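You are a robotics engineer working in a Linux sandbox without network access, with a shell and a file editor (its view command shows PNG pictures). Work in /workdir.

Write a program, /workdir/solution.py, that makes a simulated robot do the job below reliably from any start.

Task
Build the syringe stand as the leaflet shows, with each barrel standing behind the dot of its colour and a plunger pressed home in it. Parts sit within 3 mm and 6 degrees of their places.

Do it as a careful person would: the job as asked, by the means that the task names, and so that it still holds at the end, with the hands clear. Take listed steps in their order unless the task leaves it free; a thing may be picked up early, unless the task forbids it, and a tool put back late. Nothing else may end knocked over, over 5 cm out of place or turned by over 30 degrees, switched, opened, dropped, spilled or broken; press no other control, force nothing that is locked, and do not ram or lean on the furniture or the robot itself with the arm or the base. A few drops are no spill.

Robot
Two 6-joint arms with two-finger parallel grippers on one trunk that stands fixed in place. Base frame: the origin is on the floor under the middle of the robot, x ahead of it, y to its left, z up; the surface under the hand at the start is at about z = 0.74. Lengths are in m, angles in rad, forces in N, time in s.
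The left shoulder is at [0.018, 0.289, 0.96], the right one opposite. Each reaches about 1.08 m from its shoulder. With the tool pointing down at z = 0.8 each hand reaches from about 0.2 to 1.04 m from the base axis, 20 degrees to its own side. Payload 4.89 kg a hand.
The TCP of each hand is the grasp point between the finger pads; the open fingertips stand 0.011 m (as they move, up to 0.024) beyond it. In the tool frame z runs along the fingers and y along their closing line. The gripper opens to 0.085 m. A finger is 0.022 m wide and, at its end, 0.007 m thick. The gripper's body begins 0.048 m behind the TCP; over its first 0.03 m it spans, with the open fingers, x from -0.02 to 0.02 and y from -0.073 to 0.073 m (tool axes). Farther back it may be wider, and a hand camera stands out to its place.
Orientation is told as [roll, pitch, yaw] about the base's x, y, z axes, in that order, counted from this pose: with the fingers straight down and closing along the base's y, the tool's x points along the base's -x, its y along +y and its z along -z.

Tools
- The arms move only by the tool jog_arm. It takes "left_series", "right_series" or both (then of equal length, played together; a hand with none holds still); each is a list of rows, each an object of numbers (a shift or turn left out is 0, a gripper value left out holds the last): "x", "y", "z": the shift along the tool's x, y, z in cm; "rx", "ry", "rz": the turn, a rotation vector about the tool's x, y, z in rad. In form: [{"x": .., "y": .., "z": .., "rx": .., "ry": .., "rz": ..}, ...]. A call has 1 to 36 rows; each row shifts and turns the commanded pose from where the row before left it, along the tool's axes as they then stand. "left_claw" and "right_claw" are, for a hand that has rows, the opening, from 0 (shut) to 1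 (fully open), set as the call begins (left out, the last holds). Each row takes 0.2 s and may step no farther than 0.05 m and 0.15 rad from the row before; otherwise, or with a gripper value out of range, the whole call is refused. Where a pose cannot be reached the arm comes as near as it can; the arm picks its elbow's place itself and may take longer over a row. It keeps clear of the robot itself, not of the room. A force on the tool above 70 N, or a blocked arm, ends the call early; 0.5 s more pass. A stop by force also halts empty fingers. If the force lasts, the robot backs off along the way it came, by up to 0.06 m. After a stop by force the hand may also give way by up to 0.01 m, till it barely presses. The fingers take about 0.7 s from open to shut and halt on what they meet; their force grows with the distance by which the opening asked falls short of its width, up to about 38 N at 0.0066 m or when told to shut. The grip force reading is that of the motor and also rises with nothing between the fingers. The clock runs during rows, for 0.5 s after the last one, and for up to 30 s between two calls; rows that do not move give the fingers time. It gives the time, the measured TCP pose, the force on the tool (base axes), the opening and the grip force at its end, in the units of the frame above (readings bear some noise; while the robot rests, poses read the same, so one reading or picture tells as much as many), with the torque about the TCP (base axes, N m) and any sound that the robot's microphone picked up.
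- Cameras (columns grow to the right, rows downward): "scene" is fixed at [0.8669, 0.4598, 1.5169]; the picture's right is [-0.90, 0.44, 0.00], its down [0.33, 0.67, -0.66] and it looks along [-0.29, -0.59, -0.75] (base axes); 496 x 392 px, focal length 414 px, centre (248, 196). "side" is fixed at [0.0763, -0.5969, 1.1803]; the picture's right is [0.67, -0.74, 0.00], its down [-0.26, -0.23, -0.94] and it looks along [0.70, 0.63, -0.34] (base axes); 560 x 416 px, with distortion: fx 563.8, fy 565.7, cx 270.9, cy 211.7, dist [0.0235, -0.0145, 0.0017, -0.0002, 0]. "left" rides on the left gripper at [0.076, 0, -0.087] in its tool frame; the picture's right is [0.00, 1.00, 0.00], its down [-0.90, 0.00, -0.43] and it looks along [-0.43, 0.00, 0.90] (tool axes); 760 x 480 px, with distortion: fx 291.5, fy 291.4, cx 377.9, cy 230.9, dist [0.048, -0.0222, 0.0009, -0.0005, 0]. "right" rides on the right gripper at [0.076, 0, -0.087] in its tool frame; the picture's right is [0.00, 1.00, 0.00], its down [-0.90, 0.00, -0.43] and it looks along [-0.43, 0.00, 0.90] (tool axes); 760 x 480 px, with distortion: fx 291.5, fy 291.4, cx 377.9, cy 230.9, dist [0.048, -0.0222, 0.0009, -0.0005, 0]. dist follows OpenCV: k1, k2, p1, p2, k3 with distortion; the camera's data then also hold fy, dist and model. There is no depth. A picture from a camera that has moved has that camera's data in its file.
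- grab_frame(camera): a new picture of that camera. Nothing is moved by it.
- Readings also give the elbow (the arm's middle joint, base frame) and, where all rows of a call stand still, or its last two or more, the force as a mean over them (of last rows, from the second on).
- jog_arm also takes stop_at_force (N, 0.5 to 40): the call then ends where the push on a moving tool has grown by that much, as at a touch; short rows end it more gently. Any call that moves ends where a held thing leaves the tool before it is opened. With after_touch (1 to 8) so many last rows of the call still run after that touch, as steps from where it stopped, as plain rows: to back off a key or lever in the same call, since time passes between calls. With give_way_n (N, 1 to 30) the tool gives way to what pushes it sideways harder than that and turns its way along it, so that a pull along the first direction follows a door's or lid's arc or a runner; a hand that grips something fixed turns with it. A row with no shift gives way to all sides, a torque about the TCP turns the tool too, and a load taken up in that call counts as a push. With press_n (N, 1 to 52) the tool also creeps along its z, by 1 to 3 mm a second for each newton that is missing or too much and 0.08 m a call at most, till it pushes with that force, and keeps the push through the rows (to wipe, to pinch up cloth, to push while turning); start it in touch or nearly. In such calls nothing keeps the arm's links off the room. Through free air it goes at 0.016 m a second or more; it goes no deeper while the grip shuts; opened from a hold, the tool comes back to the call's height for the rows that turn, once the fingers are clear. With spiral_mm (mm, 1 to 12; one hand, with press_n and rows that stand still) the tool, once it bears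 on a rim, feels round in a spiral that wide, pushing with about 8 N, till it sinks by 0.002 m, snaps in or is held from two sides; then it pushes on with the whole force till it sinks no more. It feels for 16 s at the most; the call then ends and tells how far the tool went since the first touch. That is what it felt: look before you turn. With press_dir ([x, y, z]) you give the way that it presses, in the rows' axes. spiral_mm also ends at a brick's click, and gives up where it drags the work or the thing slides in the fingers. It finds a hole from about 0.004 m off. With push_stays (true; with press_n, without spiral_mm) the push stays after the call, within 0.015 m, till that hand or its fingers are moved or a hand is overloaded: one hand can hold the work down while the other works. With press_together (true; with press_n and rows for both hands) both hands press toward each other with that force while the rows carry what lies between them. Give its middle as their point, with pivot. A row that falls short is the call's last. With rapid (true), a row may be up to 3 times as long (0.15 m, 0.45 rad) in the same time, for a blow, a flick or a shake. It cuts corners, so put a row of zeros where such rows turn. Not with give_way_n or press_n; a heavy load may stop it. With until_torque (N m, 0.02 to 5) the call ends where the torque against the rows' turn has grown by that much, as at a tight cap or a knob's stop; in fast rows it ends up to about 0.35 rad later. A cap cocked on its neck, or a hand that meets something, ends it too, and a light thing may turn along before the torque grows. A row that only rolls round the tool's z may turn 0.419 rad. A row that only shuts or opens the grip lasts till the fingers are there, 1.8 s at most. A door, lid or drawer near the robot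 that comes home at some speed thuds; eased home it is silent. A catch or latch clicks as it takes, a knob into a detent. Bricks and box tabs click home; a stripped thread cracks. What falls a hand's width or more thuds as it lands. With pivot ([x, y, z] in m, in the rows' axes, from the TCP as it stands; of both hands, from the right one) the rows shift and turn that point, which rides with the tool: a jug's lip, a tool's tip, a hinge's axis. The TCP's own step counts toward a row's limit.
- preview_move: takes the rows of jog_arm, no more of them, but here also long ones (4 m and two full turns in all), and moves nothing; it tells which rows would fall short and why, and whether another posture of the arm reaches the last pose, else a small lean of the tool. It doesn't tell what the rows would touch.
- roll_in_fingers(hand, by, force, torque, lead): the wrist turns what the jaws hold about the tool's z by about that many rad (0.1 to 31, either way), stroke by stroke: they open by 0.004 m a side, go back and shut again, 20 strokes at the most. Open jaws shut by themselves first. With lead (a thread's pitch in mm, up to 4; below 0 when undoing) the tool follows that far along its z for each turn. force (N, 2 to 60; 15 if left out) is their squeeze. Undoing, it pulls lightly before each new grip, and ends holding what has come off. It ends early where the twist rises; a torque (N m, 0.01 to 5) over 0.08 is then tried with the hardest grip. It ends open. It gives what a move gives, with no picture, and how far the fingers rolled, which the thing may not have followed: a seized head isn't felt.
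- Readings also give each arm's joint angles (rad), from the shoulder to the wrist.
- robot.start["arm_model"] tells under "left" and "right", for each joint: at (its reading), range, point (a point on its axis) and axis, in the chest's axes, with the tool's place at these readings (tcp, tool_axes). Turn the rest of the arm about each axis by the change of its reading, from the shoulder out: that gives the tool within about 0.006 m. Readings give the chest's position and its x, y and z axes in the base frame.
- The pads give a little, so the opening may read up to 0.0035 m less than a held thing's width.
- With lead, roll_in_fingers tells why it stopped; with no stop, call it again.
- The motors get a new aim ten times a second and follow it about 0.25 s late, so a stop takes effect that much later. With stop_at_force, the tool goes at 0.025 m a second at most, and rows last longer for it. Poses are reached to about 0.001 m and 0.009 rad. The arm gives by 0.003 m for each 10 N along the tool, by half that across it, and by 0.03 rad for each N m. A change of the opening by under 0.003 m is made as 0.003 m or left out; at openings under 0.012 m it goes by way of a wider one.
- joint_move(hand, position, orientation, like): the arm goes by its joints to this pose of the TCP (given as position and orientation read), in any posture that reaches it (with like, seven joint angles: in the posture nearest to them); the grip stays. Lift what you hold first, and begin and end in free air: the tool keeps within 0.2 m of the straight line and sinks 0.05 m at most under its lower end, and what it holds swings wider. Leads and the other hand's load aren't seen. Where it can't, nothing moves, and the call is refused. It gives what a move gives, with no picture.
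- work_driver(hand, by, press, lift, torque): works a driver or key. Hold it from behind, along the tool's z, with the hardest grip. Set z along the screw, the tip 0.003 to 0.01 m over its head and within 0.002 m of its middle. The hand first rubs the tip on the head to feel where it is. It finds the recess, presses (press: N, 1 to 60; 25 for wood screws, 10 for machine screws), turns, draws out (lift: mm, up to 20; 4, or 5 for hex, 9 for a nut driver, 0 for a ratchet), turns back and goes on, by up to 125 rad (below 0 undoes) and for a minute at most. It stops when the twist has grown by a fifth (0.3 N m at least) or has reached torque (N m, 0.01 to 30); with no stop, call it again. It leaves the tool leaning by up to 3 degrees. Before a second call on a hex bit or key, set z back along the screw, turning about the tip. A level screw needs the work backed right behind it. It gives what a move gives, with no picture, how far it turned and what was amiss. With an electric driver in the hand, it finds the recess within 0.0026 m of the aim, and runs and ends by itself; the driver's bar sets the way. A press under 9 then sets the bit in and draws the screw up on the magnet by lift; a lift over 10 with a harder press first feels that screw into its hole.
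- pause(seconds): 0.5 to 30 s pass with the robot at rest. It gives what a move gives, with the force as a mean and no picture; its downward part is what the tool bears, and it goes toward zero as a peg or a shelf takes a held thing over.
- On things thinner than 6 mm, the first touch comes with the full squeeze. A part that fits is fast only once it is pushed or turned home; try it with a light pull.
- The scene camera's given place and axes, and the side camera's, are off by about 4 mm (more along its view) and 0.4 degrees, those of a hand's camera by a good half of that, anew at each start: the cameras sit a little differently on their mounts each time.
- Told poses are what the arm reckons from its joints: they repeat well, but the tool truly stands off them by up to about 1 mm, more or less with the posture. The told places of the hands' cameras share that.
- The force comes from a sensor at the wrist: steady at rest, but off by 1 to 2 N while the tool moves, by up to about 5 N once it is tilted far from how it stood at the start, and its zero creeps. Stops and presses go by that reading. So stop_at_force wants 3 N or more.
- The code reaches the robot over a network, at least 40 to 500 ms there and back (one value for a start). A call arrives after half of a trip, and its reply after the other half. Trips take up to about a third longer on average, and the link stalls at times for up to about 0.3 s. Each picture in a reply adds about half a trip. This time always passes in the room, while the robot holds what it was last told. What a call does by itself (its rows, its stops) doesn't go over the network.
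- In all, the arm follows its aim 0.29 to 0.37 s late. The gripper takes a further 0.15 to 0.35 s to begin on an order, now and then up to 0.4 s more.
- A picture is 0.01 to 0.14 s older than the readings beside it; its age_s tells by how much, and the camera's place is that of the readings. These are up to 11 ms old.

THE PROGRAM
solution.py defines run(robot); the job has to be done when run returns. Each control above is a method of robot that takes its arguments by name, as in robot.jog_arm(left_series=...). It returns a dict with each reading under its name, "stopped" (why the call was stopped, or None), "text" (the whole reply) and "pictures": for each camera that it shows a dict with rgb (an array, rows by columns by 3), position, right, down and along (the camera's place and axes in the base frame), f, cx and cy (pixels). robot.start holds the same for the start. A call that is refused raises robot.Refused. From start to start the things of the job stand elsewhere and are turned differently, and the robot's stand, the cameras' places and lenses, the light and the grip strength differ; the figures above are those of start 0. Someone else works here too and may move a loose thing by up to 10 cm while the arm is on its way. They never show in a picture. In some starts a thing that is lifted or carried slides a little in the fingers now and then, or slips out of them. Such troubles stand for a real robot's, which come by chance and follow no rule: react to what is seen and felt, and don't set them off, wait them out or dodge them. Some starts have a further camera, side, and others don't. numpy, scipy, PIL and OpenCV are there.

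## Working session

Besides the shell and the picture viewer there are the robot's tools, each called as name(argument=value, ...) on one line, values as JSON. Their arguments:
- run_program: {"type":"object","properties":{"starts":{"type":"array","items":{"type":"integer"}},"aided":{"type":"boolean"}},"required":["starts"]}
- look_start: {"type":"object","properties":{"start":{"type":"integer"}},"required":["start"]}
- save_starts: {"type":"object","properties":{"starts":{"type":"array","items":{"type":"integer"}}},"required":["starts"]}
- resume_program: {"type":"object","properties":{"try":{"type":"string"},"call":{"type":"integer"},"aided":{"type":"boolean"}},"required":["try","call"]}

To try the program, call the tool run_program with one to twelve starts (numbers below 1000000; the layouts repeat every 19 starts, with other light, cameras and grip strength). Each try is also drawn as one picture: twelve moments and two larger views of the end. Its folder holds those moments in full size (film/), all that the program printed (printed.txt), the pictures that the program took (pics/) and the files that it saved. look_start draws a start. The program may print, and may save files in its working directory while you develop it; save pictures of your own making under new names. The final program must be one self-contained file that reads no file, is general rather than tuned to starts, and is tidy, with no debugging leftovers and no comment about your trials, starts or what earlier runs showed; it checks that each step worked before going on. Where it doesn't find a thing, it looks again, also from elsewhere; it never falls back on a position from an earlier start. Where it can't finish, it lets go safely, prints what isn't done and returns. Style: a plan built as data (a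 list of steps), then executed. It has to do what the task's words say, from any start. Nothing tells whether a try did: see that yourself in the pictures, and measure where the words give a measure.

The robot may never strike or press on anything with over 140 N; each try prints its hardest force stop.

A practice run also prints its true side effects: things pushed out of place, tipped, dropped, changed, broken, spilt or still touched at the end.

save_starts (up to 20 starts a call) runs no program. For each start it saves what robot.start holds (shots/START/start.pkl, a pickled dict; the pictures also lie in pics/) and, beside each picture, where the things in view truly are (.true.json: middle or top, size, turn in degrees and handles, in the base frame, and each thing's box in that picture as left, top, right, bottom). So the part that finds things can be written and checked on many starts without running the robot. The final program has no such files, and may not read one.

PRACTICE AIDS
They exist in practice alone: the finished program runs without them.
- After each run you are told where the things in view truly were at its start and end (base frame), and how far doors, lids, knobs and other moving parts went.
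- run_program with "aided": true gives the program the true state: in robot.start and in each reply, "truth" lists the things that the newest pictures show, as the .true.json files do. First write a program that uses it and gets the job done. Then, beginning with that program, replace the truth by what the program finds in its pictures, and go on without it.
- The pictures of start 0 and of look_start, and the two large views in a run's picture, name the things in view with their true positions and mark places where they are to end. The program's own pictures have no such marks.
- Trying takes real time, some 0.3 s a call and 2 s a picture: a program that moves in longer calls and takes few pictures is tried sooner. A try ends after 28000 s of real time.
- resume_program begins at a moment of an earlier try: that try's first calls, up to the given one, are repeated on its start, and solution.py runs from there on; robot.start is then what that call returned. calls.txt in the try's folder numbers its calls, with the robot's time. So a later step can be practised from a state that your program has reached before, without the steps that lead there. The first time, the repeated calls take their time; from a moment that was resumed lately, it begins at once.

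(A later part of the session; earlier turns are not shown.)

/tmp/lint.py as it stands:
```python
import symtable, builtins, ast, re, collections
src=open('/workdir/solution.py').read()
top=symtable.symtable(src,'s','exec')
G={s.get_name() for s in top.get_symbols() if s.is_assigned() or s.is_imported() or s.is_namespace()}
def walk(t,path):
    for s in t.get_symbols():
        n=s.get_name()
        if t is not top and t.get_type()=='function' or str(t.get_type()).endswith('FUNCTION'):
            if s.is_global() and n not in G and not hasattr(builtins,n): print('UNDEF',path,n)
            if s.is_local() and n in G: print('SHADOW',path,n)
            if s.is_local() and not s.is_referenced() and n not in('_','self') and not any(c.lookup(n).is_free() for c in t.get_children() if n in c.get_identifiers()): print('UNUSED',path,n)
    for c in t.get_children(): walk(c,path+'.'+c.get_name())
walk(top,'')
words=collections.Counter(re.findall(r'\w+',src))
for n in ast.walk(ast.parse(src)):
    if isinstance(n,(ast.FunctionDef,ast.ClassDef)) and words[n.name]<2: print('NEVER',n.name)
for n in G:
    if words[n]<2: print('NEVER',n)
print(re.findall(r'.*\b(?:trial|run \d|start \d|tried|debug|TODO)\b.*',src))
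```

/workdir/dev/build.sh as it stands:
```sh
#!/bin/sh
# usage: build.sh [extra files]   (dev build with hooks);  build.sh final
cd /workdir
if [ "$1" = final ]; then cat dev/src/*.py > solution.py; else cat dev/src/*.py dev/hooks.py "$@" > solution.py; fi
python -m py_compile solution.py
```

```bash
cd /workdir && cat dev/src/50_search.py
```

```text
# -------------------------------------------------------------------------------- searching by colour

FOUND = {"base": 0.36, "block": 0.36, "rest": 0.36, "leaflet": 0.25}      # the least merit of one that is truly there
CELL = 0.003
GROUND = np.dstack(np.meshgrid(np.arange(0.3, 1.2, CELL), np.arange(-0.78, 0.78, CELL)))
# What a standing thing shows from above: the length, width and height of that face.
FACES = {"base": (0.26, 0.085, SLAB), "block": (0.095, 0.145, SLAB), "leaflet": (0.42, 0.03, 0.0),
         "rest": (0.254, 0.034, REST_HEIGHT + 0.010)}
# The coloured length of a loose part: points along it, its half width, and its middle's height in the part's frame.
SPINES = {"post": (np.linspace(-0.026, 0.026, 7), 0.009, 0.0305),
          "barrel": (np.linspace(-0.039, 0.039, 9), 0.0085, 0.072),
          "plunger": (np.linspace(-0.046, 0.046, 9), 0.0065, 0.050),
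          "rail": (np.array([-0.122, -0.092, -0.046, 0, 0.046, 0.092, 0.122]), 0.017, 0.005)}
LYING_HEIGHT = {"post": 0.0088, "barrel": 0.009, "plunger": 0.008, "rail": 0.005}     # of that middle
BEYOND = {"post": 0.012, "barrel": 0.018, "plunger": 0.012, "rail": 0.013}          # from the last point to bare ground
LOOKS_LIKE = {"post": ("post", "rail", "base"), "rail": ("post", "base"), "barrel": (), "plunger": ("plunger", "block")}


def table_tone(view):
    """Most of what lies before the robot is bare table."""
    points = grid(spaced(0.55, 0.9, 0.01), spaced(-0.4, 0.4, 0.01), [TABLE])
    return np.median(look_up(view.tones, view.project(points[view.sees(points, [])])), axis=0)


def colour_picture(view, colour, without, lids=()):
    """Where the picture shows the colour, leaving out the robot and some things; and what is left of the picture."""
    pixels = np.dstack(np.meshgrid(*map(np.arange, view.size)))
    covered = np.float32(view.depths(solids_of(without) + view.robot_solids, 0.002) < view.depths(lids))
    left = np.float32(view.inside(pixels) & (look_up(covered, pixels / 4) == 0))
    return left * view.likeness(colour, pixels), left


def loose_picture(view, part, known):
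    """Where a loose part may show. Known things of a like colour are left out, but for the tops that it may lie on."""
    alike = [thing for thing in known if thing.kind in LOOKS_LIKE[part.kind] + ("leaflet",)]
    lids = [Solid(raised(thing.pose, SLAB + 0.003), SOLIDS[thing.kind][0].half * (0.95, 0.95, 0.01))
            for thing in alike if thing.kind in ("base", "block")]
    picture = colour_picture(view, part.tone, alike, lids)[0] * (view.streaks() if part.kind == "plunger" else 1)
    return cv2.GaussianBlur(picture, (0, 0), 2)


def ground_map(views, colour, height, known):
    """A map from above of where the pictures show the colour at this height, leaving out the known things."""
    points = np.dstack([GROUND, np.full(GROUND.shape[:2], TABLE + height)])
    total, count = sum(np.array([look_up(image, view.project(points)) for image in colour_picture(view, colour, known)])
                       for view in views)
    return total / np.maximum(count, 1)


def within(distance, point):
    """The cells of the map that lie so near to the point."""
    return np.uint8(np.linalg.norm(GROUND - point[:2], axis=2) < distance)


def table_top(views):
    """The cells of the map that lie on the table: all between the large patches that show its colour."""
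    bare = np.uint8(cv2.blur(ground_map(views, "table", 0, []), (3, 3)) > 0.6)
    bare = cv2.morphologyEx(bare, cv2.MORPH_OPEN, np.ones((9, 9)))
    outlines = cv2.findContours(bare, cv2.RETR_EXTERNAL, cv2.CHAIN_APPROX_SIMPLE)[0]
    large = [corners for corners in outlines if cv2.contourArea(corners) * CELL ** 2 > 0.02]
    return cv2.fillConvexPoly(0 * bare, cv2.convexHull(np.vstack(large)), 1)


def face_template(kind, yaw):
    """Counts the colour inside a rectangle for it, and the colour in a rim round it against it."""
    length, width, _ = FACES[kind]
    reach = np.ceil(np.hypot(length + 0.024, width + 0.024) / 2 / CELL)
    x, y = np.meshgrid(*[np.arange(-reach, reach + 1) * CELL] * 2)
    lengthwise, across = x * np.cos(yaw) + y * np.sin(yaw), x * np.sin(yaw) - y * np.cos(yaw)
    beyond = np.maximum(abs(lengthwise) - length / 2, abs(across) - width / 2)
    inner = np.clip(0.5 - beyond / CELL, 0, 1)
    rim = np.clip(0.5 - (beyond - 0.012) / CELL, 0, 1) - inner
    if kind == "leaflet":           # it rises from this strip and hides what is behind
        rim = 3 * rim * (across < 0)
    return np.float32(inner / inner.sum() - rim / max(rim.sum(), inner.sum()))


def likely_poses(views, thing, known, area):
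    """The few poses at which a thing that stands on the table may be, each also turned by a half turn."""
    length, width, height = FACES[thing.kind]
    ground = cv2.morphologyEx(ground_map(views, thing.tone, height, known), cv2.MORPH_CLOSE, np.ones((7, 7)))
    yaws = np.arange(0, np.pi, 0.012 / max(length, width))
    scores = np.array([cv2.filter2D(ground, -1, face_template(thing.kind, yaw), borderType=cv2.BORDER_CONSTANT)
                       for yaw in yaws])
    to_origin = frame((0, -width / 2 * (thing.kind == "leaflet"), 0))
    best, poses = scores.max(axis=0) * area, []
    while len(poses) < 6 and best.max() > 0.15:
        row, column = np.unravel_index(best.argmax(), best.shape)
        for yaw in yaws[scores[:, row, column].argmax()] + np.array([0, np.pi]):
            poses.append(level(*GROUND[row, column], TABLE, yaw) @ to_origin)
        best *= 1 - within(length / 3, GROUND[row, column])
    return poses


def likely_lines(views, part, known, area):
    """The lines at which a loose part's colour stands out most over the area, as (contrast, middle, direction): one
    that lies flat on the table, and one that rests on a known thing. Random lines are drawn, and the best bred on."""
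    spine, radius, _ = SPINES[part.kind]
    pictures = [loose_picture(view, part, known) for view in views]
    depths = [view.depths(solids_of(known) + view.robot_solids) for view in views]
    props = KDTree(np.vstack([carry(thing.pose, skin(thing.kind)) for thing in known if thing.kind != "leaflet"]))
    chance, count, places = np.random.default_rng(0), 40000, GROUND[area > 0]

    def colour(points):
        return np.array([look_up(picture, view.project(at)) for view, picture, at in zip(views, pictures, points)])

    def pooled(values, points):
        """The mean over the pictures that could show each point; where those are few, it counts for less."""
        seen = np.array([view.inside(pixels := view.project(points))
                         * (look_up(depth, pixels / 4) > (points - view.eye) @ view.pose[:3, 2] - radius)
                         for view, depth in zip(views, depths)])
        return (values * seen).mean(axis=0) / (0.4 + 0.6 * seen.mean(axis=0))

    def possible(points, free):
        """Which rows of points have their middle over the area, lie above the table and, if free, have a prop."""
        propped = props.query(points[:, ::2], distance_upper_bound=0.06)[0].min(axis=1) < radius + 0.015 if free else 1
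        over_area = look_up(area, (points.mean(axis=1)[:, :2] - GROUND[0, 0]) / CELL)
        return (points[..., 2].min(axis=1) > TABLE + 0.003) * over_area * propped

    def merit(middles, directions, free):
        points = middles[:, None] + spine[:, None] * directions[:, None]
        flanks = np.array([np.cross(directions, middles - view.eye) for view in views])[:, :, None]
        flanks *= (radius + 0.008) / np.linalg.norm(flanks, axis=3, keepdims=True)
        contrast = colour([points] * len(views)) - (colour(points + flanks) + colour(points - flanks)) / 2
        ends = middles[:, None] + np.outer((-1, 1), spine[-1] + BEYOND[part.kind]) * directions[:, None]
        contrast = pooled(contrast, points).mean(axis=1) - 0.25 * colour([ends] * len(views)).mean(axis=(0, 2))
        return contrast * possible(points, free) - 0.3 * (middles[:, 2] - TABLE)

    for free in (0, 1):
        heights = TABLE + LYING_HEIGHT[part.kind] + free * chance.exponential(0.02, count)
        middles = np.c_[places[chance.integers(len(places), size=count)], heights]
        near = props.query(middles, distance_upper_bound=0.15)[0] < spine[-1] + radius + 0.015 if free else 1
        middles = middles[(near * pooled(colour([middles] * len(views)), middles)).argsort()[-300:]]
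        directions = 0 * middles
        for shift, turn in ((0.008, 1.0), (0.006, 0.2), (0.004, 0.1), (0.002, 0.05), (0.001, 0.02)):
            middles, directions = (np.repeat(old, 6000 // len(old), axis=0) for old in (middles, directions))
            steps = chance.normal(size=(2, *middles.shape)) * (1, 1, free)
            steps[1, :, 2] *= chance.random(len(middles)) ** 2
            middles, directions = middles + shift * steps[0], directions + turn * steps[1]
            directions /= np.linalg.norm(directions, axis=1, keepdims=True)
            merits = merit(middles, directions, free)
            best = merits.argsort()[-60:]
            middles, directions = middles[best], directions[best]
        yield merits.max(), middles[-1], directions[-1]


def line_frame(middle, direction):
    """A frame whose x axis runs along a line and whose y axis is level."""
    across = np.cross(UP, direction) / np.linalg.norm(direction[:2])
    return frame(middle, np.column_stack([direction, across, np.cross(direction, across)]))


def fit_loose(views, part, scene, middle, direction):
    """The best merit and place of a loose part that lies about along a line. It has to lie level on the table or to
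    touch another thing."""
    flat, best = direction[2] == 0, (0.0, part.place)
    lying = frame(axes=np.eye(3) if part.kind == "rail" else np.roll(np.eye(3), 1, axis=0))
    senses = (1, -1) if part.kind in ("barrel", "plunger") else (1,)
    rolls = (0, 25, -25, 55, -55, 90) if part.kind == "rail" and not flat else (0,)
    for slide, roll, sense in itertools.product((0, -0.012, 0.012), rolls, senses):
        pivot = line_frame(middle, sense * direction) @ nudge([slide, 0, 0, roll * DEG, 0, 0])
        part.put(pivot @ lying @ frame(-SPINES[part.kind][2] * UP), None)
        for shift, turn in ((0.004, 4 * DEG), (0.0015, 2 * DEG)):
            spin = {"barrel": 4, "rail": 1}.get(part.kind, 0) * turn
            spread = (shift, shift, 0.0007 if flat else shift, spin, 0.7 * DEG if flat else turn, turn)
            quality = fit(views, [part], scene, pivot, spread, strict=True)
        low, inclined = lowest(part.pose, SOLIDS[part.kind]) - TABLE, abs((part.pose @ inverse(lying))[2, 0]) > 4 * DEG
        rests = low > -0.006 and (low < 0.003 and not inclined
                                  or any(touch(part, other) for other in scene if other is not part))
        merit = quality * shows(views, part, scene) ** 0.4 * (1 if flat else 0.92 if rests else 0.6)
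        best = max(best, (merit, part.place), key=rank)
        if best[0] > 0.78:
            break
    return best


def colour_share(views, colour, points, scene):
    """How well the colour shows at those of the points that are in sight."""
    solids = solids_of(scene)
    shares = np.concatenate([view.likeness(colour, view.project(points))[view.sees(points, solids)] for view in views])
    return shares.sum() / (len(shares) + 1)


@lru_cache(None)
def patches(kind):
    """Points on a thing at which its own colour shows."""
    if kind in RODS:
        low, high = {"post": (0.004, 0.057), "barrel": (0.032, 0.103), "plunger": (0.012, 0.074)}[kind]
        top = {"barrel": grid((-0.0135, -0.0115, 0.0115, 0.0135), [0], [0.1153]),
               "plunger": grid((-0.003, 0, 0.003), (-0.002, 0.002), [0.1008])}.get(kind, [])
        return np.array([*grid([0], [0], spaced(low, high, 0.004)), *top])
    if kind == "leaflet":
        return carry(SOLIDS[kind][0].pose, grid(spaced(-0.2, 0.2, 0.02), [-0.002], (-0.138, 0.138)))
    if kind == "rest":
        return patches("rail") + REST_HEIGHT * UP
    a, b, c = SOLIDS[kind][0].half
    if kind == "block":
        return grid((-0.041, -0.009, 0.009, 0.041), (-0.066, -0.04, -0.02, 0.027, 0.066), [SLAB])
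    return grid(spaced(0.005 - a, a - 0.005, 0.015), (0.0045 - b, b - 0.0045), [2 * c])


def hiding(thing, scene):
    """The things that may hide this one's patches."""
    return [other for other in scene if other.tone != thing.tone or apart(other.pose, thing.pose) > 0.015]


def shows(views, thing, scene, colour=""):
    """How well the thing's colour shows where the thing is thought to be."""
    return colour_share(views, colour or thing.tone, carry(thing.pose, patches(thing.kind)), hiding(thing, scene))


def in_sight(view, thing, scene):
    return view.sees(carry(thing.pose, patches(thing.kind)), solids_of(hiding(thing, scene))).mean() > 0.3


def covers_bore(views, plunger, scene):
    """Whether the mouth of the plunger's barrel shows grey in all pictures from above, and not the barrel's own hue."""
    points = carry(plunger.holder.pose, grid((-0.002, 0, 0.002), (-0.002, 0, 0.002), [LENGTH["barrel"] + 0.0005]))
    solids = solids_of(scene, but=plunger)
    grey, hue = (np.array(TONES[colour][0][:2]) for colour in ("plunger", plunger.holder.colour))
    for view in (view for view in views if view.eye[2] - points[0, 2] > 0.4 * np.linalg.norm(view.eye - points[0])):
        tones = (look_up(view.tones, view.project(points)) - view.hand.table_tone)[view.sees(points, solids), :2]
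        if len(tones) > 4 and np.median((tones - grey) @ (hue - grey)) > 0.55 * np.sum((hue - grey) ** 2):
            return False
    return True


def dot_colours(views, base, scene):
    """For each barrel hole and each colour, how well that colour shows in the hole's dot."""
    dots = [carry(base.pose, grid((x - 0.002, x + 0.002), (DOT_ROW - 0.002, DOT_ROW + 0.002), [SLAB]))
            for x in BARREL_HOLES]
    return np.array([[colour_share(views, colour, dot, scene) for colour in COLOURS] for dot in dots])


def best_match(table):
    """The colour for each row of the table, each colour used once, and the worst agreement."""
    order = max(itertools.permutations(range(4)), key=lambda order: table[range(4), order].sum())
    return [COLOURS[k] for k in order], table[range(4), order].min()


def on_table(millimetres, degrees):
    """The spread of a thing that stands on a level top."""
    return np.array([millimetres / 1000, millimetres / 1000, 0.001, 0, 0, degrees * DEG])


def agreement(views, group, scene):
    """How well a thing's edges show in the better half of the pictures. Each is fitted by itself, since cameras whose
    seats are not yet known disagree a little."""
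    thing, place, shares = group[0], group[0].place, []
    for view in views:
        shares.append(fit([view], group, scene, thing.pose, on_table(2, 0.5), strict=True))
        thing.place = place
    return np.mean(sorted(shares)[len(shares) // 2:])


def search(views, group, known, area, facing=(0, 0)):
    """Puts the first thing of the group, which stands on the table, where the pictures show it best, if they do.
    Its y axis does not point against the facing."""
    thing, scene, found = group[0], group + known, [(FOUND[group[0].kind], group[0].place)]
    for pose in likely_poses(views, thing, known, area):
        if pose[:2, 1] @ facing >= 0:
            thing.place = pose
            fit(views, group, scene, thing.pose, on_table(12, 5))
            fit(views, group, scene, thing.pose, on_table(4, 2))
            merit = agreement(views, group, scene) * shows(views, thing, scene)
            if thing.kind == "base":
                merit *= 0.5 + 0.5 * dot_colours(views, thing, scene).max(axis=1).mean()
            found.append((merit, thing.place))
    merit, thing.place = max(found, key=rank)
    return merit > FOUND[thing.kind]
```

```bash
cd /workdir && dev/build.sh final && python /tmp/lint.py | grep -E "UNDEF|NEVER"; awk 'length>120' solution.py | wc -l; grep -n -i "truth\|open(\|pickle\|\.pkl\|D\.\|debug\|TODO" solution.py; wc -l solution.py; cp solution.py dev/final_052.py; md5sum solution.py; tail -3 solution.py
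```

```text
NEVER run
NEVER __str__
NEVER run
0
114:    """The cost or merit by which an option is ranked."""
248:        a, b, c = solid.half
249:        if solid.round:
255:        points.append(carry(solid.pose, local))
311:    return (np.linalg.norm(np.maximum(beyond, 0), axis=2) + np.minimum(beyond.max(axis=2), 0)).min()
324:    """The height of the lowest point of the hand and its load."""
560:        cost += 2 * abs(pose[1, 3] - hand.arm.shoulder[1]) * (kind != "rail")
563:            total = cost + heading_cost(hand.arm, pose @ grip, kind) + whim()
565:                total += risk(*room.margins(hand.arm, pick_stations(kind, pose @ grip, slide)))
568:                    placing = placing_risk(hand.arm, room, kind, seat, grip)[0]
583:        far = min(np.linalg.norm((middle + way - hand.arm.shoulder)[:2]) for hand in hands)
605:            price += heading_cost(hand.arm, tool, "rail")
611:            best = min(best, (cost + risk(*room.margins(hand.arm, stations)), hand, tool, stroke), key=rank)
651:        half = np.maximum(solid.half + swell, 1e-4)
652:        start = (eye - solid.pose[:3, 3]) @ solid.pose[:3, :3] / half
653:        way = rays @ solid.pose[:3, :3] / half + 1e-9
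655:        if solid.round:
680:        return self.correction @ shifted(self.told, self.hand.arm_error) @ self.hand.mount_error
695:        tones, hue = look_up(self.tones, pixels) - self.hand.table_tone, looks[0, 0, :2]
760:        a, b, c = solid.half
761:        if solid.round:
762:            edges += [circle(carry(solid.pose, (0, 0, z)), a * k, b * k) for z, k in ((-c, 1), (c, solid.flare))]
764:        corners = carry(solid.pose, grid((-a, a), (-b, b), (-c, c)))
777:        radius, _, half = solid.half
778:        if solid.round and half > 0.002:
782:                edges.append(line(*carry(solid.pose, [out - half * UP, out * solid.flare + half * UP]), 0.003))
860:            hand.mount_error = nudge(moved[6:])
863:        return matched.mean()
911:    points = np.dstack([GROUND, np.full(GROUND.shape[:2], TABLE + height)])
1089:        tones = (look_up(view.tones, view.project(points)) - view.hand.table_tone)[view.sees(points, solids), :2]
1135:            found.append((merit, thing.place))
1150:    """One arm with its gripper and camera. The rows of a call count from the commanded pose, so that is tracked."""
1177:        return self.opening > 0.65 * GRIP_WIDTH[self.load.kind] and not self.slipped
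1181:        return placed_solids(self.load.kind, self.load.place) if self.load else []
1221:                raise Setback(f"the {self.load.name} has slipped out")
1288:    return tool_pose(np.multiply(position, (1, hand.sign, 1)), (0, -tilt * DEG, hand.sign * heading * DEG))
1313:        return [hand for hand in self.hands if not hand.load]
1327:        return raised(pose, max(0, CLEAR_HEIGHT + extra - hand_low(pose, hand.opening, hand.load_solids)))
1331:        room = self.room(hand.load, rods=hand.other.rods(other_at))
1334:            spare, links = hand.arm.posture(pose)
1337:            return min(room.gap(pose, hand.opening, hand.load_solids), room.arm_gap(pose, links))
1340:            inward = (hand.arm.shoulder - pose[:3, 3]) * (1, 1, 0)
1345:            return [way[0], shifted(halfway, (0, hand.sign * out, 0)), *way[1:]]
1347:        ways = [[goal]] if apart(hand.aim, goal) < 0.03 else []
1348:        ways += [[over(hand.aim, extra, back * (k & 1)), over(goal, extra, back * (k >> 1)), goal]
1351:        at_start, at_goal, best = gap(hand.aim), gap(goal), (-0.003, None)
1354:            for pose in along([hand.aim] + way, 0.012, 0.1):
1355:                needed = min(0.012, at_start + apart(pose, hand.aim) / 8, at_goal + apart(pose, goal) / 8)
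1366:        other, way = hand.other, self.route(hand, goal, hand.other.aim)
1368:            if way is None and (aside := self.route(other, place, hand.aim)) and (way := self.route(hand, goal, place)):
1371:            raise Setback(f"there is no free way for the {hand.side} hand")
1373:            hand.move(*way[:-1])
1374:            hand.move(goal, last=last, step=0.005, stop_at_force=7)
1376:            hand.move(*way, last=last)
1384:        ahead, eye = np.array([np.cos(heading), np.sin(heading), 0]), (pose @ hand.mount)[:3, 3]
1386:        room, inward = self.room(hand.load), (hand.arm.shoulder - point) * (1, 1, 0)
1387:        if hand.load and hand.load.kind == "rail":      # it would hide what lies right under it
1391:            gap, reach = room.margins(hand.arm, [(goal, 0.05 if hand.load else FULL_OPENING)], hand.load_solids)
1399:            raise Setback(f"the {hand.side} hand has no place to look from")
1400:        if hand.other.aim[2, 3] < 1.0 and not hand.other.load:
1401:            self.park(hand.other)
1410:            views.append(hand.look())
1417:            hand.move(raised(hand.aim, max(0, 1.08 - hand.aim[2, 3])), last=UP)
1423:            self.sides = spanned.min(initial=-0.54) - 0.08, spanned.max(initial=0.54) + 0.08
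1442:            hand.correct(agreed - place)
1454:            self.stand_off(hand, mirrored(hand, middle * (1, hand.sign, 1), tilt, heading), middle)
1455:            views.append(hand.look())
1456:        hand.mount_error = np.eye(4)
1461:            hand.mount_error = np.eye(4)
1466:        """Pictures of a spot from two sides, as far as they can be had, taken by the nearer free hand. Sides from which
1468:        hand = min(self.free_hands, key=lambda hand: -hand.sign * point[1])
1469:        tools, views = [mirrored(hand, point * (1, hand.sign, 1), *slant) for slant in CLOSE_LOOKS], []
1473:            eye, spots = (option[1] @ hand.mount)[:3, 3], point + grid((-0.015, 0, 0.015), (-0.015, 0, 0.015), [0])
1478:            if hand.opening < 0.07:
1479:                hand.jaws(FULL_OPENING)
1480:            views.append(hand.look())
1491:            found.append((merit - 0.06 * bool(tries), thing.place))
1537:            behind = np.array([max(carry(stand.pose, skin(stand.kind))[:, 0]) + 0.015, stand.middle[1], TABLE + 0.01])
1590:        in_reach = np.maximum(*(within(1.06, hand.arm.shoulder) for hand in self.hands))
1605:                        found.append(fit_loose(close, part, self.things, middle, direction))
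1614:        watcher, point = hand.other, np.r_[seat[:2, 3], TABLE + 0.11]
1615:        swept = (hand.aim, tool, raised(tool, 0.09), self.lifted_clear(hand, tool))
1616:        room = self.room(hand.load, rods=[rod for pose in swept for rod in hand.rods(pose)])
1617:        in_way = solids_of(self.things, but=hand.load) + hand.solids(raised(tool, 0.06))
1636:            if way := self.route(watcher, pose, hand.aim):
1647:        own, side = hand.look(), hand.other.look()
1656:        own, side = hand.look(), hand.other.look()
1663:        part, held, found = hand.load, hand.load.pose, []
1664:        across, axis = hand.pose[:3, 1], held[:3, 2]
1665:        pivot = frame(backed(hand.pose, -0.012)[:3, 3],
1679:                found.append((merit * (1 if slide or swing else 1.1), part.place))
1686:        hand.middle = (part.place[:3, 3] + part.place[:3, 2] * carry(inverse(part.pose), pivot[:3, 3])[2])[1]
1693:    return shifted(tool, point - sight - (tool @ hand.mount)[:3, 3])
1777:        hand.jaws(width + JAW_PLAY[part.kind])
1778:        views = [hand.look()]
1779:        self.track(views, stand, on_table(4, 1.5 if stand.kind not in RODS else 5))
1781:        views.append(hand.look())
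1783:        self.track(latest, stand, on_table(1, 0.3 if stand.kind not in RODS else 2))
1788:        tool = part.pose @ grip @ frame((0, -hand.middle, 0))
1789:        touched = hand.feel(backed(tool, APPROACH - 0.005), tool, force=8)
1790:        blocked = touched and apart(hand.pose, tool) > (0.004 if part.stand else 0.007)
1792:            hand.jaws(0)
1793:        if blocked or abs(hand.opening - width) > 0.004:
1794:            if hand.opening < 0.004:
1796:            hand.jaws(width + JAW_PLAY[part.kind])
1797:            hand.move(backed(tool, APPROACH), last=-tool[:3, 2], step=0.01)
1809:        hand.load = part
1811:            hand.feel(raised(hand.aim, 0.002), shifted(hand.aim, slide + 0.002 * UP), force=8)
1812:        hand.move(shifted(hand.aim, (depth + 0.01) * out), last=out, step=0.015)
1815:        part, hand.load = hand.load, None
1816:        hand.jaws(GRIP_WIDTH[part.kind] + 0.7 * JAW_PLAY[part.kind])
1818:        hand.move(*way, last=-hand.aim[:3, 2], step=0.006)
1822:        part, room = hand.load, self.room(hand.load)
1828:            tool = raised(tool, TABLE + 0.003 - hand_low(tool, hand.opening, hand.load_solids))
1830:            if free > 0.03 and hand.arm.posture(tool)[0] > 0.03:
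1831:                cost = heading_cost(hand.arm, tool, part.kind) + 2 * apart(tool, hand.aim) - 15 * min(free, 0.1)
1832:                cost += 4 * max(0.7, np.linalg.norm(tool[:3, 3] - hand.arm.shoulder))
1835:                 if np.isfinite(risk(*room.margins(hand.arm, [(tool, 0.03), (raised(tool, 0.04), 0.03)])))]
1845:        hand.feel(raised(tool, -0.008), force=3, step=0.002)
1847:        self.release(hand, lying(tool).pose, None, [backed(raised(hand.aim, 0.002), APPROACH)])
1859:        self.track([hand.look()], part, on_table(3, 3))
1860:        hand.jaws(0)
1863:        hand.feel(shifted(tool, stroke), force=3)
1864:        part.put(shifted(part.pose, hand.aim[:3, 3] - tool[:3, 3]), None)
1865:        hand.move(shifted(hand.aim, 0.03 * UP - 0.003 * stroke / np.linalg.norm(stroke)), last=UP, step=0.01)
1889:            hand.move(raised(hand.aim, ENTRY[part.kind] + HOVER - self.offset(step)[1]), last=UP, step=0.015)
1897:            if hand.load is part and step.setbacks % 3 and self.seated_tool(hand, step, required=False) is not None:
1899:            if hand.load:
1932:        grip, mouth = inverse(hand.load.place), self.mouth(step)
1933:        cost, turn = placing_risk(hand.arm, self.room(hand.load, slack=0.003), hand.load.kind, mouth, grip)
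1937:            raise Setback(f"the {hand.load.name} cannot be built in as it is held")
1955:            if moves and apart(hover, hand.pose) < 0.003 and turn_between(hover, hand.pose) < 0.6 * (1 + moves) * DEG:
1957:            watching_from = hand.other.aim
1959:            if hand.other.aim is not watching_from:
1966:        part, drops = hand.load, step.part.kind in ("barrel", "plunger")
1969:        goal = shifted(hand.aim, aside + (height - self.offset(step)[1] - 0.003 * (not drops)) * UP)
1970:        if not hand.feel(shifted(hand.aim, aside - 0.003 * UP), goal, force=4, step=0.0025) and drops:
1973:            hand.feel(goal, force=6 if drops else 11, step=0.0006)
1975:            hand.feel_round(8 if part.kind == "post" else 4)
1977:                hand.feel(raised(hand.aim, too_deep), force=8)
1983:        part = hand.load
1986:        self.release(hand, holder.pose @ place, holder, way_out(part.kind, hand.aim))
2015:            cost += heading_cost(hand.arm, tools[0], "rail") + risk(*room.margins(hand.arm, stations))
2022:        hand.feel(turned @ inverse(part.pose) @ hand.aim, force=8)
2023:        hand.jaws(width + JAW_PLAY["barrel"])
2025:        hand.move(backed(hand.aim, APPROACH), last=-hand.aim[:3, 2], step=0.01)
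2036:            cost = abs(tilt - 30) / 30 + heading_cost(hand.arm, tool, "plunger")
2037:            cost += 2 * abs(top[1] - hand.arm.shoulder[1])
2038:            cost += risk(*room.margins(hand.arm, [(tool, 0.0), (raised(tool, 0.03), 0.0)]))
2043:        views = [hand.look()]
2046:        hand.jaws(0)
2047:        tool = step.part.pose @ grip @ frame((0, -hand.middle, 0))
2049:        hand.sounds.clear()
2051:            firm = hand.feel(raised(tool, -0.002 - GIVE * force), force=force, step=0.001)
2052:            if snapped := "snap" in "".join(hand.sounds):
2054:        over = carry(hand.pose, PRESS_POINT)[2] - self.seat(step)[2, 3] - LENGTH["plunger"]
2055:        hand.move(raised(tool, 0.025), last=UP)
2064:            if hand.load and not hand.holds_load:
2065:                hand.load.put(hand.load.pose, None)
2066:                self.lose(hand.load)
2067:                hand.load = None
2068:            if self.lifted_clear(hand, hand.aim)[2, 3] > hand.aim[2, 3] + 0.002:
2069:                hand.follow(between(hand.aim, self.lifted_clear(hand, hand.aim), 0.015, 0.1))
2070:        for hand in sorted(self.hands, key=lambda hand: hand.load is not None):
2117:def reopen(plan, builder):
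2126:    """Tells whether the action worked. A fit that breaks down on a useless picture is a setback like any other."""
2142:            reopen(plan, builder)
2151:        print("Nothing is done: the parts were not found.")
2157 solution.py
d6cca23acc70c44c569f2ee36d8d4c0c  solution.py
    attempt("take the hands away", builder.get_clear)
    undone = dict.fromkeys(str(step) for step in plan if not step.done)
    print("Not done: " + ", ".join(undone) + "." if undone else "The stand is built.")
```

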